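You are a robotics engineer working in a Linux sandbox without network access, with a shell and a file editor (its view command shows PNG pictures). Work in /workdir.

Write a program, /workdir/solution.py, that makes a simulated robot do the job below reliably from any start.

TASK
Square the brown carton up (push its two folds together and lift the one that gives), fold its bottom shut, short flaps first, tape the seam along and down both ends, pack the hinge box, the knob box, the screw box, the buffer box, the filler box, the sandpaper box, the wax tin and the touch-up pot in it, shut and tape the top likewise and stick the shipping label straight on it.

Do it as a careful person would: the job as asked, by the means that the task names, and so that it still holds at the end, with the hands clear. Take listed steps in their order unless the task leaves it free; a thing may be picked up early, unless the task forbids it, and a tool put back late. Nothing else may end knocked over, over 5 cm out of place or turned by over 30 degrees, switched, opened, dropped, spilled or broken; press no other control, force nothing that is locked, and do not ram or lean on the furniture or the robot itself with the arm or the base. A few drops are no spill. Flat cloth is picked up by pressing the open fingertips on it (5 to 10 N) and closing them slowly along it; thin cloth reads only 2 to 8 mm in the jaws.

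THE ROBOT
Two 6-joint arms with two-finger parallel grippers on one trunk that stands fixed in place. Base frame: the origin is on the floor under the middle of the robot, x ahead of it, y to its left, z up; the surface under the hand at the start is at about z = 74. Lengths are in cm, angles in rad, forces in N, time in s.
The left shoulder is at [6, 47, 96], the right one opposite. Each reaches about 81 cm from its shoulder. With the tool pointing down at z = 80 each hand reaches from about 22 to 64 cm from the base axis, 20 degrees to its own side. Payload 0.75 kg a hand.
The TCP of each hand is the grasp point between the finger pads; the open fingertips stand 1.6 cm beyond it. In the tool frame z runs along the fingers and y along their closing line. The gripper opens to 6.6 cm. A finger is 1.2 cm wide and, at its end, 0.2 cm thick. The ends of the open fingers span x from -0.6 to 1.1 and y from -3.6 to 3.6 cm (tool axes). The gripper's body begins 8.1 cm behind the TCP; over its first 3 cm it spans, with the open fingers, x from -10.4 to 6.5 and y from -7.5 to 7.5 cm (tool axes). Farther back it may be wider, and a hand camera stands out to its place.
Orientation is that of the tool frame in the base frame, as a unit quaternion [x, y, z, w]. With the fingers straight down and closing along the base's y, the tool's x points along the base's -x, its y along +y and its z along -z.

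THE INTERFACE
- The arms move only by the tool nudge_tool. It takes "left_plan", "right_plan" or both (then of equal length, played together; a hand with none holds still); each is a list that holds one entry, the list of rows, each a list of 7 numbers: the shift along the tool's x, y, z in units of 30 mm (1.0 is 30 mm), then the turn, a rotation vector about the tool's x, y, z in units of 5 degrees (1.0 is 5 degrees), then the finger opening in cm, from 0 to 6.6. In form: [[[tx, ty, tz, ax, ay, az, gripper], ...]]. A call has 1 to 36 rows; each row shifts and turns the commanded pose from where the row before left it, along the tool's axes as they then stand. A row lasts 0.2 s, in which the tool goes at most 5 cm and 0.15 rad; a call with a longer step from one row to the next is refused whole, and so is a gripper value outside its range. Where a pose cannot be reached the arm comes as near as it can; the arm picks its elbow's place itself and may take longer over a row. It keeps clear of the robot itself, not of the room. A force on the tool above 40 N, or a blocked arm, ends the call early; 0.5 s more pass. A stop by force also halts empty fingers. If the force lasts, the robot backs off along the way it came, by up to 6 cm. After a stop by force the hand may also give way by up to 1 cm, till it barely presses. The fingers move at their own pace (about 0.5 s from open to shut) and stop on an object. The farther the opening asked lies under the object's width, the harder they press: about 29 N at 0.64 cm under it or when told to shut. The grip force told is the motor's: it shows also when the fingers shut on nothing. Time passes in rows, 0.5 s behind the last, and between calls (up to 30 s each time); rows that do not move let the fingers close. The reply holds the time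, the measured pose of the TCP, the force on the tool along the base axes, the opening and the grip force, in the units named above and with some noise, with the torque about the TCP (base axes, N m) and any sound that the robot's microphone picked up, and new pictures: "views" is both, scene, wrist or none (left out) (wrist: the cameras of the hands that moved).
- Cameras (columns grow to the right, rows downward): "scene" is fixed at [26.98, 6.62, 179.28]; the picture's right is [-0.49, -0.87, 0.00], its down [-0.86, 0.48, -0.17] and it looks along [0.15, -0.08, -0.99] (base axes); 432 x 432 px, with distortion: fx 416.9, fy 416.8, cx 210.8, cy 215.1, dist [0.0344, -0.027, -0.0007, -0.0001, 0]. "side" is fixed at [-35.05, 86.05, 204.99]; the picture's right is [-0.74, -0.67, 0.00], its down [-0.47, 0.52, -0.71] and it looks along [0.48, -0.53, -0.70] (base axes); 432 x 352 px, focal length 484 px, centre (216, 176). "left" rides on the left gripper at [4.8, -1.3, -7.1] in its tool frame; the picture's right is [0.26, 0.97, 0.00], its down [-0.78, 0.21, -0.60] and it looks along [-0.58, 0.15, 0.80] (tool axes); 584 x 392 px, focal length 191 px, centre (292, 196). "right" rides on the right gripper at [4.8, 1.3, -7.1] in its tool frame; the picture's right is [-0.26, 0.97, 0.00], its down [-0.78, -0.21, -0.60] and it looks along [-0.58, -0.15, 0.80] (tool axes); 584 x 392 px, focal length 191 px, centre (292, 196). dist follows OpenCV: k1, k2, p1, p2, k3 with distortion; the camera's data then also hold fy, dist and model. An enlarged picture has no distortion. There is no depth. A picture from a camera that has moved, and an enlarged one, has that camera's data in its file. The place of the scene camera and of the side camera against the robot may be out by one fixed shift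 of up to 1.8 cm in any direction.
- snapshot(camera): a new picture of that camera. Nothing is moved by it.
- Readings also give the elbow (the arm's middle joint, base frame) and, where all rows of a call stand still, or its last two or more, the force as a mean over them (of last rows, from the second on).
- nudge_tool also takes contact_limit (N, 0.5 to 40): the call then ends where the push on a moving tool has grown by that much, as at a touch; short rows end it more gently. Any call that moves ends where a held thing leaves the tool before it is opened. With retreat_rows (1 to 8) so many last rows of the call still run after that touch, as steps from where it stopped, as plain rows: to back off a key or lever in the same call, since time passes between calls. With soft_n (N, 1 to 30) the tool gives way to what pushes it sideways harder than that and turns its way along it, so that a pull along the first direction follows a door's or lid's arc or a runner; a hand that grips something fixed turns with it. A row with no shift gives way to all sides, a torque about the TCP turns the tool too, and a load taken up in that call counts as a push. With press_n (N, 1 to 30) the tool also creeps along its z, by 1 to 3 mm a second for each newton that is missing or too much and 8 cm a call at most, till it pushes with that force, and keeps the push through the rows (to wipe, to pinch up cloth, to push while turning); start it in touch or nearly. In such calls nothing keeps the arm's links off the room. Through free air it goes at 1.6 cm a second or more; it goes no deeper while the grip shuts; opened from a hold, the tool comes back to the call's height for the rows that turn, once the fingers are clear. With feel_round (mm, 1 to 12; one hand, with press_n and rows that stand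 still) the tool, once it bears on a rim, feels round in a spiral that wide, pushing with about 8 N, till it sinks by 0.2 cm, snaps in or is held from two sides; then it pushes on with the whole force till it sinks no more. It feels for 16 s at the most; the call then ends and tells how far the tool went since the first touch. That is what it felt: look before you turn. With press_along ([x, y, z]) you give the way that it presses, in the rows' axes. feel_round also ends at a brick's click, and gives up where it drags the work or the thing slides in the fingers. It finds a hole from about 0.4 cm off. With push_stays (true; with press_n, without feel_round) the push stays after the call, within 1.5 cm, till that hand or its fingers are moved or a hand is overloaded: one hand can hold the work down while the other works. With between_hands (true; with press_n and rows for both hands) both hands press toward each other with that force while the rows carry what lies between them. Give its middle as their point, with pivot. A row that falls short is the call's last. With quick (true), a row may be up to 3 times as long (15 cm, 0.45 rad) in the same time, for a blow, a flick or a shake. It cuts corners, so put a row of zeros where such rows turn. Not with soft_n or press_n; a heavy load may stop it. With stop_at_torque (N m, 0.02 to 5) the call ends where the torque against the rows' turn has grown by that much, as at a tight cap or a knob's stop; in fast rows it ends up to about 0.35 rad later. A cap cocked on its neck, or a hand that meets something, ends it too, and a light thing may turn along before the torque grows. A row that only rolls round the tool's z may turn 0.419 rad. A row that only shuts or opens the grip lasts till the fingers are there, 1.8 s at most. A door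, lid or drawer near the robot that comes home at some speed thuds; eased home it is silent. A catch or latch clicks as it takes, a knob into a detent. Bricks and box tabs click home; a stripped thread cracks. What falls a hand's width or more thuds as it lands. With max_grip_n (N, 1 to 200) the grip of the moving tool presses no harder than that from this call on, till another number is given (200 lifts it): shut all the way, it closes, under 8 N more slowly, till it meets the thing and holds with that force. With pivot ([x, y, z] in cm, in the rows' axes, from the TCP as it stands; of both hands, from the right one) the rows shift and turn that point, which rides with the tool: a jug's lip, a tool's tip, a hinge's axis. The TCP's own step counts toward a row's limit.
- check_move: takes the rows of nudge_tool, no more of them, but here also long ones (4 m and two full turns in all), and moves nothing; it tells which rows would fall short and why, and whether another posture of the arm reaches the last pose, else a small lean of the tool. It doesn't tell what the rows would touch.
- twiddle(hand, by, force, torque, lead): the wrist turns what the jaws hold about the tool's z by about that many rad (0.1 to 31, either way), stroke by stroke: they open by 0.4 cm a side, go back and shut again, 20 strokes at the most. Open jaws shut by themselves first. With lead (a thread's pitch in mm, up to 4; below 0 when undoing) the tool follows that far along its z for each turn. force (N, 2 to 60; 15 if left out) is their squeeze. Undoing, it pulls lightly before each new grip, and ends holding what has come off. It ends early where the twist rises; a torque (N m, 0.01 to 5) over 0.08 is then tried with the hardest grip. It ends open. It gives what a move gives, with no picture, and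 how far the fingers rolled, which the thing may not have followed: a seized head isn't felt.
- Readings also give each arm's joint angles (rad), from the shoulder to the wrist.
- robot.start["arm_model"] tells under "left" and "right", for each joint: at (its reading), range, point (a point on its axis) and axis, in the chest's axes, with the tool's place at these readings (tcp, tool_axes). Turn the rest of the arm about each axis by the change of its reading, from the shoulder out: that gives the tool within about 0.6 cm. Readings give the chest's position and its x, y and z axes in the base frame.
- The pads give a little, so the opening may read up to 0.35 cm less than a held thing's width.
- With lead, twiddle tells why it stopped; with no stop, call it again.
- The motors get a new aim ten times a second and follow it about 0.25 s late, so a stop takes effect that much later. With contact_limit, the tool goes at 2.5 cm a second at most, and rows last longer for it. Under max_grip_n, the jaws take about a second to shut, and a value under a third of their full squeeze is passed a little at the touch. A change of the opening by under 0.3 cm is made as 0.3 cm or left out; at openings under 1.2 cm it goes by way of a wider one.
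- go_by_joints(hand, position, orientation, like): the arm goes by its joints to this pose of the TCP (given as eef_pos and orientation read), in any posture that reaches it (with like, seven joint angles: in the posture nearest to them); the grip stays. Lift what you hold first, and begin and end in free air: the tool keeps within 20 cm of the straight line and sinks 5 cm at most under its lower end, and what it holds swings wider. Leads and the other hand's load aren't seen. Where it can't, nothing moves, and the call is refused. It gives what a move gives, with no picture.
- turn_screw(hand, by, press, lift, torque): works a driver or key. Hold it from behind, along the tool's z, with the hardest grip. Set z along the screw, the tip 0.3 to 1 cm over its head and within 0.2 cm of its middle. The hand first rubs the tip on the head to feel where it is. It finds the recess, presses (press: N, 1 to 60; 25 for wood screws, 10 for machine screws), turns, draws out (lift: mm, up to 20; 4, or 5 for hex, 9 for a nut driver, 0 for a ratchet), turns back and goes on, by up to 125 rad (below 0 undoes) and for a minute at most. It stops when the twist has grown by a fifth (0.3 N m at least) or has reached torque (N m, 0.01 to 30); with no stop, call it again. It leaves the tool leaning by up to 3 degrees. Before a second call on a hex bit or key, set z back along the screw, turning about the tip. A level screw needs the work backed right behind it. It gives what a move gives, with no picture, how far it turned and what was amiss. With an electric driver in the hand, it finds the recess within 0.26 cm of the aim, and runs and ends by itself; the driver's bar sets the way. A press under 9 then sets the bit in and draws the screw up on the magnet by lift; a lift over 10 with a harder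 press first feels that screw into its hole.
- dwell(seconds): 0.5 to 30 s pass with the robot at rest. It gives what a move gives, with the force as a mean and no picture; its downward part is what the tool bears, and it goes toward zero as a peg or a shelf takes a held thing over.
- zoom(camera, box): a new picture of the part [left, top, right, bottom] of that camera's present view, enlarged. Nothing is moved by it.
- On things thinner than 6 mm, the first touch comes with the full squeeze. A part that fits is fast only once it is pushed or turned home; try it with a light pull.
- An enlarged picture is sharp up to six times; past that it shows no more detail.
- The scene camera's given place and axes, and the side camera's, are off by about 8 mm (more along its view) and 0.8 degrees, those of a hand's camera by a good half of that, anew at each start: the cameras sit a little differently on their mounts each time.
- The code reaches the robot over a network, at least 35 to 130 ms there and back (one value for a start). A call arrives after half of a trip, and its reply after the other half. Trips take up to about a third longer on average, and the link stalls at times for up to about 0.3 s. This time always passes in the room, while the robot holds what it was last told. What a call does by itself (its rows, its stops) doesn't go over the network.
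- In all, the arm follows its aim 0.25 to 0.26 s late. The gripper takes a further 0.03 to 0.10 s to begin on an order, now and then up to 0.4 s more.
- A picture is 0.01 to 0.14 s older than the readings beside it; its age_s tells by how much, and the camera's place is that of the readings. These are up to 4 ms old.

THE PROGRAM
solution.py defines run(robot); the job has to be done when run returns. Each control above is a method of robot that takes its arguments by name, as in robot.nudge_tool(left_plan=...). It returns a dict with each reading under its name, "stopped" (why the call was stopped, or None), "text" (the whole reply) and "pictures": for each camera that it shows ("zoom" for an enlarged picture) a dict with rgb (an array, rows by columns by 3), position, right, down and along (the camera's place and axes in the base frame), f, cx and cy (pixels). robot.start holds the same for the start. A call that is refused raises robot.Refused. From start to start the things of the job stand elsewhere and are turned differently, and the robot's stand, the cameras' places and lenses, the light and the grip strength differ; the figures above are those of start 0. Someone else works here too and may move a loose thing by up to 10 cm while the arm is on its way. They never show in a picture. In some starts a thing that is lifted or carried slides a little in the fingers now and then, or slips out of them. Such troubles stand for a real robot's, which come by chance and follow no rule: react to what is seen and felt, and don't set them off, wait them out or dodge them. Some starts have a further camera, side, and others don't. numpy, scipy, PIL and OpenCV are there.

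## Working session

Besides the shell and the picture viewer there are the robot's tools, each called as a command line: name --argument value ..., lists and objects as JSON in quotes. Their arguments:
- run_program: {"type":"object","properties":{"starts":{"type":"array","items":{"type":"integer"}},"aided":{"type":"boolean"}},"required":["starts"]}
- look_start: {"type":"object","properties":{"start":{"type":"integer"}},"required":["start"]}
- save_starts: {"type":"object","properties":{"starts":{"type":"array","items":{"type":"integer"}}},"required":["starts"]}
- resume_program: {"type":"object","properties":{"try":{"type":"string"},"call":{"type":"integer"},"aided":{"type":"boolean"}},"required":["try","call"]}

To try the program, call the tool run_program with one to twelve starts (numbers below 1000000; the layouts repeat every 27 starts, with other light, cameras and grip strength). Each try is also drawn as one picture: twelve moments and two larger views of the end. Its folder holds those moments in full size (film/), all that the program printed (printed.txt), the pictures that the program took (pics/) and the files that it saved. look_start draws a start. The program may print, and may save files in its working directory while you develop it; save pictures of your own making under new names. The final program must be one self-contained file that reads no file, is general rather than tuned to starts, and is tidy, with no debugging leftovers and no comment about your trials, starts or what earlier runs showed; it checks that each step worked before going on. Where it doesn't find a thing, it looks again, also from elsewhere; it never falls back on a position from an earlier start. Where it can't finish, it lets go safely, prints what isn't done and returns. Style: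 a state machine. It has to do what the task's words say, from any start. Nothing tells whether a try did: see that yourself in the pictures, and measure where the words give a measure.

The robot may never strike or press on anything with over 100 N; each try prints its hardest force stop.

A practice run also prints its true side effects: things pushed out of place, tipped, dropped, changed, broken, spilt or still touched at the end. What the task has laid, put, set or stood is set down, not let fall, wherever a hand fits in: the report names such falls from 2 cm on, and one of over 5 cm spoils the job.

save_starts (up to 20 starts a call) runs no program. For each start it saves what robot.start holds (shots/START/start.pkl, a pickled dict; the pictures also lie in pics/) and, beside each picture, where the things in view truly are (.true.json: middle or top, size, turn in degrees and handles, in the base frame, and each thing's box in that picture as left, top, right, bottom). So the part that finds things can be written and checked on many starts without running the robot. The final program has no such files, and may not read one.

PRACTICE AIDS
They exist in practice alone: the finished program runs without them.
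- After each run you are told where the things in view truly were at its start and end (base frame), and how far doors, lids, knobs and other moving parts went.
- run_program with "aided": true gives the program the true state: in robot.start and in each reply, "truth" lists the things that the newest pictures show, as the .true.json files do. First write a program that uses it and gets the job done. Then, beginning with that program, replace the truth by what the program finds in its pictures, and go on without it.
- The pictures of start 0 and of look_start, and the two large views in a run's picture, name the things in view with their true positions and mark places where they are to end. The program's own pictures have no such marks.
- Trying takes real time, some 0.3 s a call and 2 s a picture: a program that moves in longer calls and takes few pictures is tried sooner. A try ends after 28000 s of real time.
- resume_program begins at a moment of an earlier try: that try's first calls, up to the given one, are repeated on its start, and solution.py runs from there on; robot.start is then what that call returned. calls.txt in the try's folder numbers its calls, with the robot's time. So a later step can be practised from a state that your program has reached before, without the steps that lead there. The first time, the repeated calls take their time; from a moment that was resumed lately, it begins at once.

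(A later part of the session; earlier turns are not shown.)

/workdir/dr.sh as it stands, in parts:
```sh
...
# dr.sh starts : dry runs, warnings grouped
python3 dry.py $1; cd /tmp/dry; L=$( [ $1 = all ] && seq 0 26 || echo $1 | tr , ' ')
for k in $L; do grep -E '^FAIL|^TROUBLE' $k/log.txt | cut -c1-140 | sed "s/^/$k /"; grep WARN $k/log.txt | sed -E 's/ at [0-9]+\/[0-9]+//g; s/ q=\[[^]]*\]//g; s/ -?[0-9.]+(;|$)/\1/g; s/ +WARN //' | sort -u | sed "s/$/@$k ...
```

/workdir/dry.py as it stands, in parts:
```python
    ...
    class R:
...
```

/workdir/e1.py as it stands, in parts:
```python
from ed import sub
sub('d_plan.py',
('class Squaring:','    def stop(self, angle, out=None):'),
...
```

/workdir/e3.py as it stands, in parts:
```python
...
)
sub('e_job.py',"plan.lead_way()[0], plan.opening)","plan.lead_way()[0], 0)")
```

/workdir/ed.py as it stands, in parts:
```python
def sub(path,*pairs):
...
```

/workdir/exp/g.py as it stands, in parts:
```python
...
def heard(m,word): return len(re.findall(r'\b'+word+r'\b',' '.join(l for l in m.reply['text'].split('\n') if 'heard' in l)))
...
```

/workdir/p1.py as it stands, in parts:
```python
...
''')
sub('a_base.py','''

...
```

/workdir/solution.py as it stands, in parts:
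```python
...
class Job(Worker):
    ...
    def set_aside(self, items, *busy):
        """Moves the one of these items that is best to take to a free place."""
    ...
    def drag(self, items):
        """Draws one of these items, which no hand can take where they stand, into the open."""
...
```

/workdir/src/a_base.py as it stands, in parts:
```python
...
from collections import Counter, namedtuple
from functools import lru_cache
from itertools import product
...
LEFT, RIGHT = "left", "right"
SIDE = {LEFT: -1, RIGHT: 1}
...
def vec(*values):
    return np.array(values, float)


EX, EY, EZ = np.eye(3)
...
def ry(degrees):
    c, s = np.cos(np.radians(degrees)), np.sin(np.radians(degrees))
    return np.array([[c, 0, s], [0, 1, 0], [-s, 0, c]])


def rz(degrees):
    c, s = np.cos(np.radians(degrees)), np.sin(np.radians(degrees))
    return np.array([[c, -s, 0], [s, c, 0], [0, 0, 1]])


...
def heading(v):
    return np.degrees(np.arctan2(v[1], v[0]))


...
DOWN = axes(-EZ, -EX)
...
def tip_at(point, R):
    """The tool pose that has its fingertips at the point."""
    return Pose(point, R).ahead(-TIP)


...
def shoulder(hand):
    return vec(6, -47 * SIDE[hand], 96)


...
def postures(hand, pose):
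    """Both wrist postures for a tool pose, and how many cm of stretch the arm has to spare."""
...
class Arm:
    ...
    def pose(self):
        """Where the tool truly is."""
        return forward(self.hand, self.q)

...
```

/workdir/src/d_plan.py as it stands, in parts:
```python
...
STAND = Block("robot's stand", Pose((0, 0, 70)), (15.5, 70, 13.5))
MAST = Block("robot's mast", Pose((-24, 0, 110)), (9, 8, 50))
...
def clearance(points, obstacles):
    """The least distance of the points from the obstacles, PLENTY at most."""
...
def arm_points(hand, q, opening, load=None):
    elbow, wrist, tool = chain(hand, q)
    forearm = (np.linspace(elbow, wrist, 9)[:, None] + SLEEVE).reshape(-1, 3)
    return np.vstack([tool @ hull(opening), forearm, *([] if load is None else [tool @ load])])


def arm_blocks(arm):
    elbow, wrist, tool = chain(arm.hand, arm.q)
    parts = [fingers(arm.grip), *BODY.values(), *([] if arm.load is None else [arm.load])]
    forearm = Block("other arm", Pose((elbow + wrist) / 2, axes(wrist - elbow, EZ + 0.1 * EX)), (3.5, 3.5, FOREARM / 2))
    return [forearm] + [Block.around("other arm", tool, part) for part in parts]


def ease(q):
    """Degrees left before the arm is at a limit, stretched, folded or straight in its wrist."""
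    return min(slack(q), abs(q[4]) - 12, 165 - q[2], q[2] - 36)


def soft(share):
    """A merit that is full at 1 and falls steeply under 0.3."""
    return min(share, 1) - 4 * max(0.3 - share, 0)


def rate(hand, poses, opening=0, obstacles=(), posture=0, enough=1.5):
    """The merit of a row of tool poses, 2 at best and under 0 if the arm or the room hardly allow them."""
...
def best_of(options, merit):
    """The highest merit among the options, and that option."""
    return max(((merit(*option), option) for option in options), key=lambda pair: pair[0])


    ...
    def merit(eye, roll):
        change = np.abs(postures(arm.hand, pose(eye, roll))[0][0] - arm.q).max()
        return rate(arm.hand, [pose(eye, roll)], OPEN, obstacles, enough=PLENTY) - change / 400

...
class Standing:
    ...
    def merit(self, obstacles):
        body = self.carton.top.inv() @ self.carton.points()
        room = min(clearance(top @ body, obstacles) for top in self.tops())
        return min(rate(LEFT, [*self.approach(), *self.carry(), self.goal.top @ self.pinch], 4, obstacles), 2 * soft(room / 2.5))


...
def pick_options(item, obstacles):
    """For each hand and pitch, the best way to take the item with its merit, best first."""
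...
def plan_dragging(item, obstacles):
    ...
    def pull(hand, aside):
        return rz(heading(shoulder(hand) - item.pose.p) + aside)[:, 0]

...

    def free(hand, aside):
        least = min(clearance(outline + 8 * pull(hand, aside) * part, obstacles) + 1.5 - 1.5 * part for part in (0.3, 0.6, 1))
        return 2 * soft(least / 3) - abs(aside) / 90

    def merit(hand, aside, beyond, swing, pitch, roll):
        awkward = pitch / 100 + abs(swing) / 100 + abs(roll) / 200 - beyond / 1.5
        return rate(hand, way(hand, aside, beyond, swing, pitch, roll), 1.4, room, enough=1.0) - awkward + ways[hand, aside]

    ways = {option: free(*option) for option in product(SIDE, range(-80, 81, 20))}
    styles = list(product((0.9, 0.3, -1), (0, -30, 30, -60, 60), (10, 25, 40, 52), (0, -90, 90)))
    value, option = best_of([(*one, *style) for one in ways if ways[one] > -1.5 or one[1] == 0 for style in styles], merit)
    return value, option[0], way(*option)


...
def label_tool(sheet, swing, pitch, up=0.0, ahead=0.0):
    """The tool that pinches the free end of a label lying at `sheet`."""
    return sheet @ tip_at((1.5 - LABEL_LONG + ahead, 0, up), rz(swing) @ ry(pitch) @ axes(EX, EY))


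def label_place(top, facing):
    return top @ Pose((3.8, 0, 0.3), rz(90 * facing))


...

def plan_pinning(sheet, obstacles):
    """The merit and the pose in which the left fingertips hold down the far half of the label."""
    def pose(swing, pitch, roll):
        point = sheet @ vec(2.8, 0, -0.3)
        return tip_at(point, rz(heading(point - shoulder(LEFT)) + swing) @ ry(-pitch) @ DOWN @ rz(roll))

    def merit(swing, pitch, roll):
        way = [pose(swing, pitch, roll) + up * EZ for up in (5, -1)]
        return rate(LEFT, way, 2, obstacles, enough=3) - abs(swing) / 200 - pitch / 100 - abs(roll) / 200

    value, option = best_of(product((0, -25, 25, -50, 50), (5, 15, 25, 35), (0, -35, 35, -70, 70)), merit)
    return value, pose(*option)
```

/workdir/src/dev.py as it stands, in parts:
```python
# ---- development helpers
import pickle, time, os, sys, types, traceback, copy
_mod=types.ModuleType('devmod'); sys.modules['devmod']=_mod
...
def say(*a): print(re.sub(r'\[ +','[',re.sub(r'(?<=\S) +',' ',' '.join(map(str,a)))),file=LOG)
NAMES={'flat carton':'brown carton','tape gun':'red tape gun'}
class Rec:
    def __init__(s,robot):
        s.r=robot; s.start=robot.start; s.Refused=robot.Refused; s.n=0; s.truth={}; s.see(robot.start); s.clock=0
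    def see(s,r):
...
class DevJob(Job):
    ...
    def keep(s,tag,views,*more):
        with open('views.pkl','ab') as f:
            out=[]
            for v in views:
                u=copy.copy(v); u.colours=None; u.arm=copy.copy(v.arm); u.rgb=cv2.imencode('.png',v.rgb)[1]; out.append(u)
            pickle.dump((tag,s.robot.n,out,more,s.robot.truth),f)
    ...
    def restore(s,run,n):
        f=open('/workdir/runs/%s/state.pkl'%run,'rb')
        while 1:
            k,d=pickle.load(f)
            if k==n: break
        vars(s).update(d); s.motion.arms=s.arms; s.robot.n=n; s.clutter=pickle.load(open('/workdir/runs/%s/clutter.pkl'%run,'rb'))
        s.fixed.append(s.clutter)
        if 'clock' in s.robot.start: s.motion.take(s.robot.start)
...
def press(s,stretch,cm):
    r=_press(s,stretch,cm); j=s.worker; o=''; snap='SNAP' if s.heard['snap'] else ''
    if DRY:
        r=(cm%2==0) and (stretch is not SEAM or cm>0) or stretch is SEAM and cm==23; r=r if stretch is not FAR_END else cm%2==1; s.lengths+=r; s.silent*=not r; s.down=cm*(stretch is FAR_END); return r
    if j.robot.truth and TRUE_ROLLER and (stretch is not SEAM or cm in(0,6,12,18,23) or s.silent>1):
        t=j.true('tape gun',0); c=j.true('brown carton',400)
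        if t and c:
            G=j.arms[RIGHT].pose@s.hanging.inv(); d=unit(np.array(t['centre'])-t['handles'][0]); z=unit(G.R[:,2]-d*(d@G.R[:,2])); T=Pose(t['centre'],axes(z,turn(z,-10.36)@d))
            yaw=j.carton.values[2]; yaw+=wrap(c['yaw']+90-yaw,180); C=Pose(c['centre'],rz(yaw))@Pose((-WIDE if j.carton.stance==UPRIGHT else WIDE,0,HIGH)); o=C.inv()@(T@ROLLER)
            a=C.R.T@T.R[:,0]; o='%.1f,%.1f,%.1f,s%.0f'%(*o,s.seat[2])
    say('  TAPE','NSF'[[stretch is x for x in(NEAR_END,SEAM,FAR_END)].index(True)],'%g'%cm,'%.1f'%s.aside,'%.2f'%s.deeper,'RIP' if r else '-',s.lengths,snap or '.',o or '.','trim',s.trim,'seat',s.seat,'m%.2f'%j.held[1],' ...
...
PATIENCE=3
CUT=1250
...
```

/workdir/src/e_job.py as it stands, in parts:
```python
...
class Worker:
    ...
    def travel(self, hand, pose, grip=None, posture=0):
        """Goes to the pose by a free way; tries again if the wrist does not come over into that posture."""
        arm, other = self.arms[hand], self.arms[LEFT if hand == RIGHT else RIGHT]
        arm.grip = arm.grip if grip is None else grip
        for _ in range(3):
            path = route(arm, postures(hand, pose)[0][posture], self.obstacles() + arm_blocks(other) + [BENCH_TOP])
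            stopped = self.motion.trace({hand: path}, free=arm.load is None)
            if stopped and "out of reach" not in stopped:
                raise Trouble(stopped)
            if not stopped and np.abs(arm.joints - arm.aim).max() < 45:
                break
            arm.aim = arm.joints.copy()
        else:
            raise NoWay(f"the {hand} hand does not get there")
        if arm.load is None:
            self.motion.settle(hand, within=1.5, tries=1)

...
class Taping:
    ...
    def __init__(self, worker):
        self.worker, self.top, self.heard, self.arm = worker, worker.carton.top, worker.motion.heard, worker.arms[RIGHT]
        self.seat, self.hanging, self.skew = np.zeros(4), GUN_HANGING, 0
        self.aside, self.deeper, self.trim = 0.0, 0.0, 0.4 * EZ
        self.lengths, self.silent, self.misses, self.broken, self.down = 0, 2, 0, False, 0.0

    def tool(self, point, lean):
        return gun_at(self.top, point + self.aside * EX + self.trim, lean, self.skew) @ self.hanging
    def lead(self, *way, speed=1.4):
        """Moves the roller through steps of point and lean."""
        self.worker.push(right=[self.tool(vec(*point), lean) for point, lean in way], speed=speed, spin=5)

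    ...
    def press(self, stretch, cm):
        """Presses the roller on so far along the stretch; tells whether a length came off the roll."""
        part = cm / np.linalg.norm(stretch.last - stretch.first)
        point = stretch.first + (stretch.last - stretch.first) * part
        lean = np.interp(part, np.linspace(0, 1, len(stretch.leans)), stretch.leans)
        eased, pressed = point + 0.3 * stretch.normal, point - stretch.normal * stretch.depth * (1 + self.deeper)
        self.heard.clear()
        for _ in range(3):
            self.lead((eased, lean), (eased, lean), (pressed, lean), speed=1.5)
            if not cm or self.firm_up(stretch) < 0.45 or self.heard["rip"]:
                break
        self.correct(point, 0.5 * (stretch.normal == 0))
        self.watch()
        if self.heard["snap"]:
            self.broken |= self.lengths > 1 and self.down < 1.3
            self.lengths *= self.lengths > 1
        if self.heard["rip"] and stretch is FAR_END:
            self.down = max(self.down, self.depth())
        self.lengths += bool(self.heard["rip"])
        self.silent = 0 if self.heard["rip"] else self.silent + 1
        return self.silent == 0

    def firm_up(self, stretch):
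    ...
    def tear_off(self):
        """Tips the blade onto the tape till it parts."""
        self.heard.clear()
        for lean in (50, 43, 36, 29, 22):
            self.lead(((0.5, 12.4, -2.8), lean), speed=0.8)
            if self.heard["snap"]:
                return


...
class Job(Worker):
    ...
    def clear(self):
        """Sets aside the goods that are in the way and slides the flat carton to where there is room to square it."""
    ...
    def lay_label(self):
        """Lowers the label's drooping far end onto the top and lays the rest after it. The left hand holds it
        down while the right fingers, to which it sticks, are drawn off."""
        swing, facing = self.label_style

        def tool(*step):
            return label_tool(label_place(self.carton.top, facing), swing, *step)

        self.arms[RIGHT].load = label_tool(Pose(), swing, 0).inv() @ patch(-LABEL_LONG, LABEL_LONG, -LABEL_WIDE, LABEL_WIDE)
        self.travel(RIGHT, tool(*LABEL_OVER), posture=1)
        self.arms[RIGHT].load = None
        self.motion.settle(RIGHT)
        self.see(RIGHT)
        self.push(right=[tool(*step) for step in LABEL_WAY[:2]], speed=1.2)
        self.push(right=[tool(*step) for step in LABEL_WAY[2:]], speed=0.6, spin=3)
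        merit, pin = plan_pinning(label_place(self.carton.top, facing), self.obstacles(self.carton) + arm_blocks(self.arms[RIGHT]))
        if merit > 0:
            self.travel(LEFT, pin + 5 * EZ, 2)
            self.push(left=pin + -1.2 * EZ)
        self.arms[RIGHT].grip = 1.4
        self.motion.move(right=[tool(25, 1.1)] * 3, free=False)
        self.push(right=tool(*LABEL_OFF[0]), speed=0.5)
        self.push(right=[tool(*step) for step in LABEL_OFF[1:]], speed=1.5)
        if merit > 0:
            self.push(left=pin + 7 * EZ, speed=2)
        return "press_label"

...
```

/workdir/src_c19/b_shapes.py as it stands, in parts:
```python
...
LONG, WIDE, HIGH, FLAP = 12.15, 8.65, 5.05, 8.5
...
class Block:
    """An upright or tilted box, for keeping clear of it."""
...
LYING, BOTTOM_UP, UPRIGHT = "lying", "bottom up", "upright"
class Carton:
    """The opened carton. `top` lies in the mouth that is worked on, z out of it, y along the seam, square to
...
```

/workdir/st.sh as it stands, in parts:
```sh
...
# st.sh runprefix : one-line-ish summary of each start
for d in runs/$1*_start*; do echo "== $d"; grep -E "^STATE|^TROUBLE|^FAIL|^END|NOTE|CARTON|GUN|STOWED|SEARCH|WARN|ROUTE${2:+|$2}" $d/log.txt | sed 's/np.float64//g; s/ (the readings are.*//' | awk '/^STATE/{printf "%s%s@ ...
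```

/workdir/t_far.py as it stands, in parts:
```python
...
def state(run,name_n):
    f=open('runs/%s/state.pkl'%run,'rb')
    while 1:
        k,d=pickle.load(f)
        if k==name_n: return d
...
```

```bash
cd /workdir; cat > /tmp/e2.py <<'E'
import sys; sys.path.insert(0,'/workdir')
from ed import sub
sub('e_job.py','''        self.heard.clear()
        for _ in range(3):
            self.lead((eased''','''        for _ in range(3):
            self.lead((eased''',
'''        self.silent = 0 if self.heard["rip"] else self.silent + 1
''','''        self.silent = 0 if self.heard["rip"] else self.silent + 1
        self.heard.clear()
''','''        self.heard.clear()
        for lean in (50''','''        for lean in (50''',
'''2, 0, False, 0.0
''','''2, 0, False, 0.0
        self.heard.clear()
''')
sub('dev.py',"snap='SNAP' if s.heard['snap'] else ''","snap='BROKEN' if s.broken else ''")
E
python3 /tmp/e2.py; cat dry.py; nproc; cat x0.py; grep -hE "heard: (rip|snap)" runs/093*/log.txt | grep -v NOTE | awk '{print $3, $NF}' | sort | uniq -c
```

```text
import os,sys,runpy,pickle,subprocess
if sys.argv[1]=='one':
    k=sys.argv[2]; os.environ['DRY']=k
    class R:
        start=pickle.load(open('/workdir/shots/%s/start.pkl'%k,'rb'))
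        class Refused(Exception): pass
        def __getattr__(s,n): return lambda **k: {}
    os.makedirs('/tmp/dry/'+k,exist_ok=True); os.chdir('/tmp/dry/'+k)
    runpy.run_path('/workdir/solution.py')['run'](R())
else:
    from concurrent.futures import ThreadPoolExecutor
    ks=range(27) if sys.argv[1]=='all' else sys.argv[1].split(',')
    list(ThreadPoolExecutor(2).map(lambda k:subprocess.run([sys.executable,'/workdir/dry.py','one',str(k)],env=dict(os.environ,OMP_NUM_THREADS='1',OPENBLAS_NUM_THREADS='1')),ks))
2
STOP_AT=None
    407 lay:1768 rip
      4 make_way:2186 rip
      1 make_way:2186 snap
      1 make_way:2187 rip
      2 return_gun:2206 snap
     42 seek:1748 rip
      6 tape:2198 snap
      1 tape:2199 snap
     15 tear_off:1782 snap
```

```bash
cd /workdir; sed -i "s#runpy.run_path('/workdir/solution.py')#runpy.run_path('/tmp/dry_solution.py')#" dry.py; sed -i 's#^python3 dry.py#cat /workdir/src/[a-e]_*.py /workdir/src/dev.py /workdir/x0.py > /tmp/dry_solution.py; python3 dry.py#' dr.sh; ./dr.sh 15,26 | grep -v stow: ; grep -hE "plan_drag|plan_pinning|plan_label|^END" /tmp/dry/{15,26}/log.txt | cut -c1-200
cat > x1.py <<'E'
STOP_AT=None; CUT=400; PATIENCE=2
def _clear(s):
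    names={7:['buffer box'],10:['screw box'],15:['screw box'],26:['filler box'],6:['filler box'],4:['buffer box'],23:['filler box'],21:['screw box']}[s.number%27]
    for n in names:
        it=s.items[n]
        if s.number%27==4:
            for k in range(3):
                if s.set_aside([s.items['hinge box']]): break
        s.drag([it])
        for k in range(3):
            if s.set_aside([it]): say('  NOTE taken after',k); break
    return 'done'
DevJob.clear=_clear
E
./mk.sh x1.py; (./dr.sh all > /tmp/dry_all.txt 2>&1 &)
```

```text
drag:1947 left/filler box: 26
drag:1947 left/screw box: 15
drag:1949 left/filler box: 26
drag:1949 left/screw box: 15
fetch_gun:2214 right/tape gun: 26
take_label:2397 right/shipping label: 15
turn_over:2292 right slack: 15
turn_over:2292 right/tape gun: 26
turn_over:2295 right slack: 15
turn_over:2295 right/tape gun: 26
  PLAN plan_dragging screw box 3.17 left tip [2.45 2.91 0.9 ] pull [-5.16 -6.12 0. ] z [0.56 -0.32 -0.77] y [0.5 0.86 0. ] 1.1s
  PLAN plan_dragging screw box 3.23 left tip [-1.77 -3.52 0.9 ] pull [3.6 7.15 0. ] z [0.52 -0.38 -0.77] y [0.6 0.8 0. ] 1.4s
  PLAN plan_label 1.80 (10, 15, -1) 0.3s
  PLAN plan_pinning -0.22 [0.07 -0.42 -0.91] 0.1s
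END done 359 t 802 []
  PLAN plan_dragging filler box 2.62 left tip [0.61 -2.1 0.9 ] pull [-2.23 7.68 0. ] z [0.53 -0.36 -0.77] y [0.56 0.83 0. ] 1.0s
  PLAN plan_label 1.20 (20, 21, -1) 0.3s
  PLAN plan_pinning 1.13 [-0.18 -0.54 -0.82] 0.1s
END done 351 t 780 []
```

```bash
cd /workdir; pkill -f dry.py; cat > /tmp/e3.py <<'E'
import sys; sys.path.insert(0,'/workdir')
from ed import sub
sub('d_plan.py',
('    def free(hand, aside):','    def merit(hand, aside, beyond'),'''    def gain(hand, aside):
        shift, moved = 7 * pull(hand, aside), copy(item)
        least = min(clearance(outline + shift * part, obstacles) + 1.5 - 1.5 * part for part in (0.4, 0.7, 1.1))
        moved.pose += shift
        takeable = least > 0.5 and any(taking > 0.8 for taking, _ in pick_options(moved, obstacles))
        return 2 * soft(least / 3) - abs(aside) / 60 + 1.5 * takeable

''',
'    ways = {option: free(*option) for option in product(SIDE, range(-80, 81, 20))}','''    hands = [hand for hand in SIDE if np.linalg.norm(shoulder(hand) - item.pose.p) < 78] or SIDE
    ways = {option: gain(*option) for option in product(hands, range(-80, 81, 20))}''',
'if ways[one] > -1.5 or one[1] == 0 for','if ways[one] > max(ways.values()) - 2.5 for')
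sub('a_base.py','from functools','from copy import copy\nfrom functools')
sub('dev.py','import pickle, time, os, sys, types, traceback, copy','import pickle, time, os, sys, types, traceback','u=copy.copy(v); u.colours=None; u.arm=copy.copy(v.arm)','u=copy(v); u.colours=None; u.arm=copy(v.arm)')
E
python3 /tmp/e3.py; grep -n "copy" src/*.py | grep -v "\.copy()" | cut -c1-120; cat > t_pin.py <<'E'
from t_far import *
arm=state('093_start161',541)['arms'][RIGHT]
for ahead in (0,3):
  for sw in (-10,10,30,50):
    top=Carton(UPRIGHT,35.3+ahead,-9,56,0,90,90,90,90).top; sheet=label_place(top,-1)
    arm.joints=postures(RIGHT,label_tool(sheet,sw,25,.5))[0][1]-arm.offsets; arm.grip=0; arm.load=None
    O=arm_blocks(arm)+[STAND,MAST]
    o=[]
    for x in (4,2.8,1.5):
        point=sheet@vec(x,0,-.3); R=[]
        for swing,pitch,roll in product((0,-25,25,-50,50,-75),(5,15,25,35,45),(0,-35,35,-70,70)):
            P=tip_at(point,rz(heading(point-shoulder(LEFT))+swing)@ry(-pitch)@DOWN@rz(roll)); q=postures(LEFT,P)[0][0]
            e=ease(q); c=clearance(arm_points(LEFT,q,2),O); R.append((round(min(e/8,c/3),2),swing,pitch,roll,round(e),round(c,1)))
        o.append(max(R))
    print(ahead,sw,o)
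E
python3 t_pin.py | sed 's/np.float64//g'
```

```text
src/a_base.py:4:from copy import copy
src/d_plan.py:523:        shift, moved = 7 * pull(hand, aside), copy(item)
src/dev.py:109:                u=copy(v); u.colours=None; u.arm=copy(v.arm); u.rgb=cv2.imencode('.png',v.rgb)[1]; out.ap
0 -10 [((0.91), -50, 35, -70, 7, (2.7)), ((0.74), -50, 35, -70, 14, (2.2)), ((0.54), -50, 25, -70, 9, (1.6))]
0 10 [((0.92), -50, 35, 35, 7, (2.9)), ((0.94), -50, 35, -70, 14, (2.8)), ((0.66), -50, 25, -70, 9, (2.0))]
0 30 [((1.26), -50, 45, 70, 15, (3.8)), ((0.99), -50, 45, 70, 18, (3.0)), ((0.69), -50, 45, 70, 17, (2.1))]
0 50 [(1.33, -50, 45, 70, 15, 4.0), ((1.11), -50, 45, 70, 18, (3.3)), ((0.79), -50, 45, 70, 17, (2.4))]
3 -10 [((0.68), -50, 45, -70, 7, (2.0)), ((0.54), -50, 45, -70, 14, (1.6)), ((0.49), -50, 35, -70, 12, (1.5))]
3 10 [((0.83), -50, 45, -70, 7, (2.5)), ((0.76), -50, 45, -70, 14, (2.3)), ((0.62), -50, 35, -70, 12, (1.8))]
3 30 [((0.91), -50, 45, 70, 7, (3.5)), ((0.89), -50, 45, 70, 14, (2.7)), ((0.61), -50, 45, 70, 17, (1.8))]
3 50 [((0.91), -50, 45, 70, 7, 4.0), ((1.09), -50, 45, 70, 14, (3.3)), ((0.77), -50, 45, 70, 17, (2.3))]
```

```bash
cd /workdir; cat > /tmp/e4.py <<'E'
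import sys; sys.path.insert(0,'/workdir')
from ed import sub
sub('d_plan.py',('def plan_pinning',None),'''def plan_pinning(sheet, obstacles):
    """The merit and the pose in which the left fingertips hold down the far half of the label."""
    under = Block("carton", sheet + -6.8 * EZ, (LONG, 2 * WIDE, 5))

    def pose(along, swing, pitch, roll):
        point = sheet @ vec(along, 0, -0.3)
        return tip_at(point, rz(heading(point - shoulder(LEFT)) + swing) @ ry(-pitch) @ DOWN @ rz(roll))

    def merit(along, swing, pitch, roll):
        way = [pose(along, swing, pitch, roll) + up * EZ for up in (5, 0)]
        return rate(LEFT, way, 0, [*obstacles, under], enough=2.5) + rate(LEFT, way, 0, obstacles, enough=3.5) - pitch / 100

    value, option = best_of(product((2.5, 3.6), range(-70, 51, 20), (15, 25, 35, 45), (0, -35, 35, -70, 70)), merit)
    return value, pose(*option)
''')
sub('e_job.py','self.travel(LEFT, pin + 5 * EZ, 2)','self.travel(LEFT, pin + 5 * EZ, 0)')
E
python3 /tmp/e4.py; ./mk.sh x1.py; ./dr.sh 15,7 | grep -v stow: ; grep -hE "plan_drag|plan_pinning|plan_label|^END|ROUTE left" /tmp/dry/{15,7}/log.txt | cut -c1-200; (./dr.sh all > /tmp/dry_all.txt 2>&1 &)
```

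```text
drag:1954 left/buffer box: 7
drag:1954 left/screw box: 15
drag:1956 left/buffer box: 7
drag:1956 left/screw box: 15
take_label:2404 right/shipping label: 15 7
turn_over:2299 right slack: 15
turn_over:2302 right slack: 15
  PLAN plan_dragging screw box 3.33 left tip [0.92 -0.53 0.9 ] pull [-6.92 4.02 0. ] z [0.39 -0.68 -0.62] y [0.87 0.5 0. ] 3.8s
  PLAN plan_label 1.80 (10, 15, -1) 0.3s
  PLAN plan_pinning 2.65 [-0.2 -0.68 -0.71] 0.4s
END done 351 t 792 []
  ROUTE left room 0.5 at 10/11 robot's stand 0.0s
  ROUTE left room -0.4 at 0/27 clutter 0.1s
  ROUTE left room 0.3 at 0/24 clutter 0.2s
  PLAN plan_dragging buffer box 3.62 left tip [1.03 -2.92 0.9 ] pull [-2.67 7.54 0. ] z [0.55 -0.33 -0.77] y [0.51 0.86 0. ] 3.4s
  PLAN plan_label 1.88 (10, 15, -1) 0.3s
  PLAN plan_pinning 2.93 [-0.18 -0.54 -0.82] 0.4s
END done 371 t 821 []
```

run_program --starts '[142,145,150,161,141,139]' --aided true

```text
start 142: the program ran to its end; ended at 72 s after 31 calls; force stops 0; side effects: none; picture: runs/094_start142/film.png
truly, at the start (base frame, cm): brown carton middle [42.2, 0.3, 74.2], turned -74.0 degrees; hinge box middle [41.8, 24.3, 75.8], turned -117.0 degrees; brown carton inside top [38.0, -0.9, 82.8], turned -74.0 degrees; knob box middle [33.5, 30.2, 76.0], turned -86.0 degrees; screw box middle [66.4, 22.1, 75.4], turned -13.0 degrees; buffer box middle [65.8, 11.8, 75.1], turned 99.0 degrees; filler box middle [61.5, 36.7, 75.1], turned -67.0 degrees; sandpaper box middle [33.3, 37.8, 75.2], turned 0.0 degrees; wax tin middle [55.0, 18.7, 75.3], turned 57.0 degrees; touch-up pot middle [53.1, 27.0, 76.0], turned 51.0 degrees; shipping label middle [72.2, -22.4, 81.5], turned -75.0 degrees; brown carton front bottom flap middle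 [33.2, -2.3, 74.2], turned to 0.0 degrees (shut 90.0, open 0.0); brown carton left bottom flap middle [32.6, 1.2, 74.9], turned to 0.0 degrees (shut 90.0, open 0.0); brown carton left wall middle [41.3, 3.7, 74.9], turned to 2.0 degrees (shut 90.0, open 0.0); brown carton back bottom flap middle [37.9, -18.6, 75.2], turned to 0.0 degrees (shut 90.0, open 0.0); brown carton back wall middle [46.9, -16.0, 75.2], turned to 178.0 degrees (shut 90.0, open 0.0)
truly, at the end (base frame, cm): brown carton middle [42.2, 0.3, 74.2], turned -74.0 degrees; hinge box middle [41.8, 24.3, 75.8], turned -117.0 degrees; brown carton inside top [38.0, -0.9, 82.8], turned -74.0 degrees; knob box middle [33.5, 30.2, 76.0], turned -86.0 degrees; screw box middle [66.4, 22.1, 75.4], turned -13.0 degrees; buffer box middle [47.7, 33.9, 75.1], turned -52.0 degrees; filler box middle [61.5, 36.7, 75.1], turned -67.0 degrees; sandpaper box middle [33.3, 37.8, 75.2], turned 0.0 degrees; wax tin middle [55.0, 18.7, 75.3], turned 57.0 degrees; touch-up pot middle [53.1, 27.0, 76.0], turned 51.0 degrees; shipping label middle [72.2, -22.4, 81.5], turned -75.0 degrees; middle rail middle [50.5, 47.5, 84.3], turned -90.0 degrees; end rail middle [44.0, 47.5, 84.3], turned -90.0 degrees; rail rack middle [50.5, 47.5, 75.4], turned -90.0 degrees; end rail middle [57.0, 47.5, 84.3], turned -90.0 degrees; pin hinge middle [35.5, 44.7, 76.0], turned -90.0 degrees
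truly, parts that move: brown carton front bottom flap turns from 90 (shut) to 0 (open) degrees: 0 at the start, 0 to 0 on the way, 0 at the end; brown carton left bottom flap turns from 90 (shut) to 0 (open) degrees: 0 at the start, 0 to 0 on the way, 0 at the end; brown carton left wall turns from 90 (shut) to 0 (open) degrees: 2 at the start, 2 to 2 on the way, 2 at the end; brown carton back bottom flap turns from 90 (shut) to 0 (open) degrees: 0 at the start, 0 to 0 on the way, 0 at the end; brown carton back wall turns from 90 (shut) to 0 (open) degrees: 178 at the start, 178 to 178 on the way, 178 at the end; brown carton right bottom flap turns from 90 (shut) to 0 (open) degrees: -0 at the start, -0 to -0 on the way, -0 at the end; brown carton left top flap turns from 90 (shut) to 0 (open) degrees: 0 at the start, 0 to 0 on the way, 0 at the end; brown carton back top flap turns from 90 (shut) to 0 (open) degrees: 0 at the start, 0 to 0 on the way, 0 at the end

start 145: the program ran to its end; ended at 68 s after 29 calls; force stops 0; side effects: none; picture: runs/094_start145/film.png
truly, at the start (base frame, cm): brown carton middle [41.0, -8.5, 74.2], turned -90.0 degrees; hinge box middle [29.5, 26.0, 75.8], turned -100.0 degrees; brown carton inside top [36.5, -8.5, 82.8], turned -90.0 degrees; knob box middle [52.4, 16.8, 76.0], turned 166.0 degrees; screw box middle [64.5, 10.2, 75.4], turned 28.0 degrees; buffer box middle [41.7, 11.1, 75.1], turned 179.0 degrees; filler box middle [58.2, -5.4, 75.1], turned -78.0 degrees; sandpaper box middle [49.1, 25.8, 75.2], turned 78.0 degrees; wax tin middle [60.9, -14.8, 75.3], turned 74.0 degrees; touch-up pot middle [61.9, 24.5, 76.0], turned -57.0 degrees; shipping label middle [65.5, -33.0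, 81.5], turned -90.0 degrees; brown carton back bottom flap middle [31.6, -25.5, 75.2], turned to 0.0 degrees (shut 90.0, open 0.0); brown carton front bottom flap middle [31.6, -8.5, 74.2], turned to 0.0 degrees (shut 90.0, open 0.0); brown carton left bottom flap middle [32.0, -5.0, 74.9], turned to 0.0 degrees (shut 90.0, open 0.0); end rail middle [39.0, 37.5, 84.3], turned -90.0 degrees; brown carton back wall middle [41.0, -25.5, 75.2], turned to 178.0 degrees (shut 90.0, open 0.0)
truly, at the end (base frame, cm): brown carton middle [41.0, -8.5, 74.2], turned -90.0 degrees; hinge box middle [29.5, 26.0, 75.8], turned -100.0 degrees; brown carton inside top [36.5, -8.5, 82.8], turned -90.0 degrees; knob box middle [52.4, 16.8, 76.0], turned 166.0 degrees; screw box middle [40.5, 19.2, 75.4], turned 147.0 degrees; buffer box middle [41.7, 11.1, 75.1], turned 179.0 degrees; filler box middle [58.2, -5.4, 75.1], turned -78.0 degrees; sandpaper box middle [49.1, 25.8, 75.2], turned 78.0 degrees; wax tin middle [60.9, -14.8, 75.3], turned 74.0 degrees; touch-up pot middle [61.9, 24.5, 76.0], turned -57.0 degrees; shipping label middle [65.5, -33.0, 81.5], turned -90.0 degrees; end rail middle [39.0, 37.5, 84.3], turned -90.0 degrees; middle rail middle [45.5, 37.5, 84.3], turned -90.0 degrees; pin hinge middle [30.5, 34.7, 76.0], turned -90.0 degrees; rail rack middle [45.5, 37.5, 75.4], turned -90.0 degrees; end rail middle [52.0, 37.5, 84.3], turned -90.0 degrees
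truly, parts that move: brown carton back bottom flap turns from 90 (shut) to 0 (open) degrees: 0 at the start, 0 to 0 on the way, 0 at the end; brown carton front bottom flap turns from 90 (shut) to 0 (open) degrees: 0 at the start, 0 to 0 on the way, 0 at the end; brown carton left bottom flap turns from 90 (shut) to 0 (open) degrees: 0 at the start, 0 to 0 on the way, 0 at the end; brown carton back wall turns from 90 (shut) to 0 (open) degrees: 178 at the start, 178 to 178 on the way, 178 at the end; brown carton left wall turns from 90 (shut) to 0 (open) degrees: 2 at the start, 2 to 2 on the way, 2 at the end; brown carton right top flap turns from 90 (shut) to 0 (open) degrees: -0 at the start, -0 to -0 on the way, -0 at the end; brown carton back top flap turns from 90 (shut) to 0 (open) degrees: 0 at the start, 0 to 0 on the way, 0 at the end; brown carton front top flap turns from 90 (shut) to 0 (open) degrees: 0 at the start, 0 to 0 on the way, 0 at the end

start 150: the program ran to its end; ended at 66 s after 28 calls; force stops 0; side effects: none; picture: runs/094_start150/film.png
truly, at the start (base frame, cm): brown carton middle [46.0, 1.5, 74.2], turned -90.0 degrees; hinge box middle [32.9, 19.0, 75.8], turned 73.0 degrees; brown carton inside top [41.5, 1.5, 82.8], turned -90.0 degrees; knob box middle [32.4, 32.3, 76.0], turned 118.0 degrees; screw box middle [66.3, 12.0, 75.4], turned 46.0 degrees; buffer box middle [46.3, 35.9, 75.1], turned 18.0 degrees; filler box middle [53.5, 21.5, 75.1], turned -87.0 degrees; sandpaper box middle [54.4, 37.0, 75.2], turned 88.0 degrees; wax tin middle [44.5, 26.7, 75.3], turned -158.0 degrees; touch-up pot middle [65.8, 36.7, 76.0], turned 157.0 degrees; shipping label middle [70.5, -23.0, 81.5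], turned -90.0 degrees; end rail middle [44.0, 47.5, 84.3], turned -90.0 degrees; middle rail middle [50.5, 47.5, 84.3], turned -90.0 degrees; end rail middle [57.0, 47.5, 84.3], turned -90.0 degrees; brown carton front bottom flap middle [36.6, 1.5, 74.2], turned to 0.0 degrees (shut 90.0, open 0.0); brown carton left bottom flap middle [37.0, 5.0, 74.9], turned to 0.0 degrees (shut 90.0, open 0.0)
truly, at the end (base frame, cm): brown carton middle [46.0, 1.5, 74.2], turned -90.0 degrees; hinge box middle [32.9, 19.0, 75.8], turned 73.0 degrees; brown carton inside top [41.5, 1.5, 82.8], turned -90.0 degrees; knob box middle [32.4, 32.3, 76.0], turned 118.0 degrees; screw box middle [64.5, 5.2, 75.4], turned 42.0 degrees; buffer box middle [46.3, 35.9, 75.1], turned 18.0 degrees; filler box middle [53.5, 21.5, 75.1], turned -87.0 degrees; sandpaper box middle [54.4, 37.0, 75.2], turned 88.0 degrees; wax tin middle [44.5, 26.7, 75.3], turned -158.0 degrees; touch-up pot middle [65.8, 36.7, 76.0], turned 157.0 degrees; shipping label middle [70.5, -23.0, 81.5], turned -90.0 degrees; end rail middle [44.0, 47.5, 84.3], turned -90.0 degrees; pin hinge middle [35.5, 44.7, 76.0], turned -90.0 degrees; middle rail middle [50.5, 47.5, 84.3], turned -90.0 degrees; hinge block middle [35.5, 48.5, 75.0], turned -90.0 degrees; brown carton right bottom flap middle [37.0, -19.0, 74.5], turned to -0.0 degrees (shut 90.0, open 0.0)
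truly, parts that move: brown carton front bottom flap turns from 90 (shut) to 0 (open) degrees: 0 at the start, 0 to 0 on the way, 0 at the end; brown carton left bottom flap turns from 90 (shut) to 0 (open) degrees: 0 at the start, 0 to 0 on the way, 0 at the end; brown carton back bottom flap turns from 90 (shut) to 0 (open) degrees: 0 at the start, 0 to 0 on the way, 0 at the end; brown carton right bottom flap turns from 90 (shut) to 0 (open) degrees: -0 at the start, -0 to -0 on the way, -0 at the end; brown carton back wall turns from 90 (shut) to 0 (open) degrees: 178 at the start, 178 to 178 on the way, 178 at the end; brown carton right wall turns from 90 (shut) to 0 (open) degrees: 2 at the start, 2 to 2 on the way, 2 at the end; brown carton right top flap turns from 90 (shut) to 0 (open) degrees: -0 at the start, -0 to -0 on the way, -0 at the end; brown carton back top flap turns from 90 (shut) to 0 (open) degrees: 0 at the start, 0 to 0 on the way, 0 at the end

start 161: the program ran to its end; ended at 48 s after 23 calls; force stops 0; side effects: none; picture: runs/094_start161/film.png
truly, at the start (base frame, cm): brown carton middle [41.0, 6.5, 74.2], turned -90.0 degrees; hinge box middle [31.1, 32.2, 75.8], turned 166.0 degrees; brown carton inside top [36.5, 6.5, 82.8], turned -90.0 degrees; knob box middle [32.8, 42.3, 76.0], turned -80.0 degrees; screw box middle [46.2, 28.0, 75.4], turned -4.0 degrees; buffer box middle [62.8, 19.3, 75.1], turned 115.0 degrees; filler box middle [64.3, 8.0, 75.1], turned 42.0 degrees; sandpaper box middle [48.6, 42.9, 75.2], turned 95.0 degrees; wax tin middle [55.0, 21.6, 75.3], turned 7.0 degrees; touch-up pot middle [60.3, 36.2, 76.0], turned -81.0 degrees; shipping label middle [65.5, -18.0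, 81.5], turned -90.0 degrees; middle rail middle [45.5, 52.5, 84.3], turned -90.0 degrees; end rail middle [39.0, 52.5, 84.3], turned -90.0 degrees; end rail middle [52.0, 52.5, 84.3], turned -90.0 degrees; brown carton back bottom flap middle [31.6, -10.5, 75.2], turned to 0.0 degrees (shut 90.0, open 0.0); brown carton front bottom flap middle [31.6, 6.5, 74.2], turned to 0.0 degrees (shut 90.0, open 0.0)
truly, at the end (base frame, cm): hinge box middle [31.1, 32.2, 75.8], turned 166.0 degrees; brown carton inside top [36.5, 6.5, 82.8], turned -90.0 degrees; knob box middle [32.8, 42.3, 76.0], turned -80.0 degrees; screw box middle [46.2, 28.0, 75.4], turned -4.0 degrees; buffer box middle [62.8, 19.3, 75.1], turned 115.0 degrees; filler box middle [64.3, 8.0, 75.1], turned 42.0 degrees; sandpaper box middle [48.6, 42.9, 75.2], turned 95.0 degrees; wax tin middle [55.0, 21.6, 75.3], turned 7.0 degrees; touch-up pot middle [60.3, 36.2, 76.0], turned -81.0 degrees; shipping label middle [65.5, -18.0, 81.5], turned -90.0 degrees; end rail middle [39.0, 52.5, 84.3], turned -90.0 degrees; middle rail middle [45.5, 52.5, 84.3], turned -90.0 degrees; pin hinge middle [30.5, 49.7, 76.0], turned -90.0 degrees; red tape gun middle [44.9, -36.1, 76.9], turned 10.0 degrees; end rail middle [52.0, 52.5, 84.3], turned -90.0 degrees; brown carton right bottom flap middle [32.0, -14.0, 74.5], turned to -0.0 degrees (shut 90.0, open 0.0)
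truly, parts that move: brown carton back bottom flap turns from 90 (shut) to 0 (open) degrees: 0 at the start, 0 to 0 on the way, 0 at the end; brown carton front bottom flap turns from 90 (shut) to 0 (open) degrees: 0 at the start, 0 to 0 on the way, 0 at the end; brown carton left bottom flap turns from 90 (shut) to 0 (open) degrees: 0 at the start, 0 to 0 on the way, 0 at the end; brown carton right bottom flap turns from 90 (shut) to 0 (open) degrees: -0 at the start, -0 to -0 on the way, -0 at the end; brown carton left wall turns from 90 (shut) to 0 (open) degrees: 2 at the start, 2 to 2 on the way, 2 at the end; brown carton back wall turns from 90 (shut) to 0 (open) degrees: 178 at the start, 178 to 178 on the way, 178 at the end; brown carton left top flap turns from 90 (shut) to 0 (open) degrees: 0 at the start, 0 to 0 on the way, 0 at the end; brown carton front top flap turns from 90 (shut) to 0 (open) degrees: 0 at the start, 0 to 0 on the way, 0 at the end

start 141: the program ran to its end; ended at 57 s after 26 calls; force stops 0; side effects: none; picture: runs/094_start141/film.png
truly, at the start (base frame, cm): brown carton middle [46.0, 1.5, 74.2], turned -90.0 degrees; hinge box middle [34.3, 21.9, 75.8], turned -177.0 degrees; brown carton inside top [41.5, 1.5, 82.8], turned -90.0 degrees; knob box middle [33.3, 35.2, 76.0], turned 141.0 degrees; screw box middle [52.7, 19.1, 75.4], turned -60.0 degrees; buffer box middle [43.7, 30.4, 75.1], turned 155.0 degrees; filler box middle [63.8, 11.6, 75.1], turned -111.0 degrees; sandpaper box middle [53.5, 37.5, 75.2], turned 166.0 degrees; wax tin middle [42.2, 18.2, 75.3], turned 173.0 degrees; touch-up pot middle [68.2, 30.5, 76.0], turned 52.0 degrees; shipping label middle [70.5, -23.0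, 81.5], turned -90.0 degrees; end rail middle [44.0, 47.5, 84.3], turned -90.0 degrees; pin hinge middle [35.5, 44.7, 76.0], turned -90.0 degrees; middle rail middle [50.5, 47.5, 84.3], turned -90.0 degrees; brown carton front bottom flap middle [36.6, 1.5, 74.2], turned to 0.0 degrees (shut 90.0, open 0.0); brown carton left bottom flap middle [37.0, 5.0, 74.9], turned to 0.0 degrees (shut 90.0, open 0.0)
truly, at the end (base frame, cm): brown carton middle [46.0, 1.5, 74.2], turned -90.0 degrees; hinge box middle [34.3, 21.9, 75.8], turned -177.0 degrees; brown carton inside top [41.5, 1.5, 82.8], turned -90.0 degrees; knob box middle [33.3, 35.2, 76.0], turned 141.0 degrees; screw box middle [52.7, 19.1, 75.4], turned -60.0 degrees; buffer box middle [43.7, 30.4, 75.1], turned 155.0 degrees; filler box middle [56.1, 28.2, 75.1], turned 158.0 degrees; sandpaper box middle [53.5, 37.5, 75.2], turned 166.0 degrees; wax tin middle [42.2, 18.2, 75.3], turned 173.0 degrees; touch-up pot middle [68.2, 30.5, 76.0], turned 52.0 degrees; shipping label middle [70.5, -23.0, 81.5], turned -90.0 degrees; end rail middle [57.0, 47.5, 84.3], turned -90.0 degrees; middle rail middle [50.5, 47.5, 84.3], turned -90.0 degrees; rail rack middle [50.5, 47.5, 75.4], turned -90.0 degrees; end rail middle [44.0, 47.5, 84.3], turned -90.0 degrees; brown carton left top flap middle [55.0, 5.0, 74.9], turned to 0.0 degrees (shut 90.0, open 0.0)
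truly, parts that move: brown carton front bottom flap turns from 90 (shut) to 0 (open) degrees: 0 at the start, 0 to 0 on the way, 0 at the end; brown carton left bottom flap turns from 90 (shut) to 0 (open) degrees: 0 at the start, 0 to 0 on the way, 0 at the end; brown carton back bottom flap turns from 90 (shut) to 0 (open) degrees: 0 at the start, 0 to 0 on the way, 0 at the end; brown carton right bottom flap turns from 90 (shut) to 0 (open) degrees: -0 at the start, -0 to -0 on the way, -0 at the end; brown carton back wall turns from 90 (shut) to 0 (open) degrees: 178 at the start, 178 to 178 on the way, 178 at the end; brown carton right wall turns from 90 (shut) to 0 (open) degrees: 2 at the start, 2 to 2 on the way, 2 at the end; brown carton right top flap turns from 90 (shut) to 0 (open) degrees: -0 at the start, -0 to -0 on the way, -0 at the end; brown carton back top flap turns from 90 (shut) to 0 (open) degrees: 0 at the start, 0 to 0 on the way, 0 at the end

start 139: the program ran to its end; ended at 97 s after 49 calls; force stops 0; side effects: none; picture: runs/094_start139/film.png
truly, at the start (base frame, cm): brown carton middle [35.8, -15.6, 74.2], turned -90.0 degrees; hinge box middle [34.7, 16.6, 75.8], turned 121.0 degrees; brown carton inside top [31.3, -15.6, 82.8], turned -90.0 degrees; knob box middle [33.5, 3.8, 76.0], turned -55.0 degrees; screw box middle [57.4, -5.9, 75.4], turned -35.0 degrees; buffer box middle [39.5, 24.6, 75.1], turned -2.0 degrees; filler box middle [57.6, -20.7, 75.1], turned 93.0 degrees; sandpaper box middle [48.0, 22.0, 75.2], turned 88.0 degrees; wax tin middle [46.1, 8.0, 75.3], turned -178.0 degrees; touch-up pot middle [54.6, 13.8, 76.0], turned -64.0 degrees; shipping label middle [70.9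, -40.3, 81.5], turned -99.0 degrees; end rail middle [39.0, 32.5, 84.3], turned -90.0 degrees; middle rail middle [45.5, 32.5, 84.3], turned -90.0 degrees; pin hinge middle [30.5, 29.7, 76.0], turned -90.0 degrees; brown carton left wall middle [35.8, -12.1, 74.9], turned to 2.0 degrees (shut 90.0, open 0.0); brown carton left bottom flap middle [26.8, -12.1, 74.9], turned to 0.0 degrees (shut 90.0, open 0.0)
truly, at the end (base frame, cm): brown carton middle [35.8, -15.6, 74.2], turned -90.0 degrees; hinge box middle [39.3, 14.7, 75.8], turned 135.0 degrees; brown carton inside top [31.3, -15.6, 82.8], turned -90.0 degrees; knob box middle [33.5, 3.8, 76.0], turned -55.0 degrees; screw box middle [57.4, -5.9, 75.4], turned -35.0 degrees; buffer box middle [60.8, 42.7, 75.1], turned -180.0 degrees; filler box middle [57.6, -20.7, 75.1], turned 93.0 degrees; sandpaper box middle [48.0, 22.0, 75.2], turned 88.0 degrees; wax tin middle [46.1, 8.0, 75.3], turned -178.0 degrees; touch-up pot middle [54.6, 13.8, 76.0], turned -64.0 degrees; shipping label middle [70.9, -40.3, 81.5], turned -99.0 degrees; end rail middle [52.0, 32.5, 84.3], turned -90.0 degrees; middle rail middle [45.5, 32.5, 84.3], turned -90.0 degrees; rail rack middle [45.5, 32.5, 75.4], turned -90.0 degrees; end rail middle [39.0, 32.5, 84.3], turned -90.0 degrees; drilled stile middle [38.0, 62.5, 76.0], turned -90.0 degrees
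truly, parts that move: brown carton left wall turns from 90 (shut) to 0 (open) degrees: 2 at the start, 2 to 2 on the way, 2 at the end; brown carton left bottom flap turns from 90 (shut) to 0 (open) degrees: 0 at the start, 0 to 0 on the way, 0 at the end; brown carton front bottom flap turns from 90 (shut) to 0 (open) degrees: 0 at the start, 0 to 0 on the way, 0 at the end; brown carton back wall turns from 90 (shut) to 0 (open) degrees: 178 at the start, 178 to 178 on the way, 178 at the end; brown carton back top flap turns from 90 (shut) to 0 (open) degrees: 0 at the start, 0 to 0 on the way, 0 at the end; brown carton left top flap turns from 90 (shut) to 0 (open) degrees: 0 at the start, 0 to 0 on the way, 0 at the end; brown carton front top flap turns from 90 (shut) to 0 (open) degrees: 0 at the start, 0 to 0 on the way, 0 at the end; brown carton back bottom flap turns from 90 (shut) to 0 (open) degrees: 0 at the start, 0 to 0 on the way, 0 at the end
```

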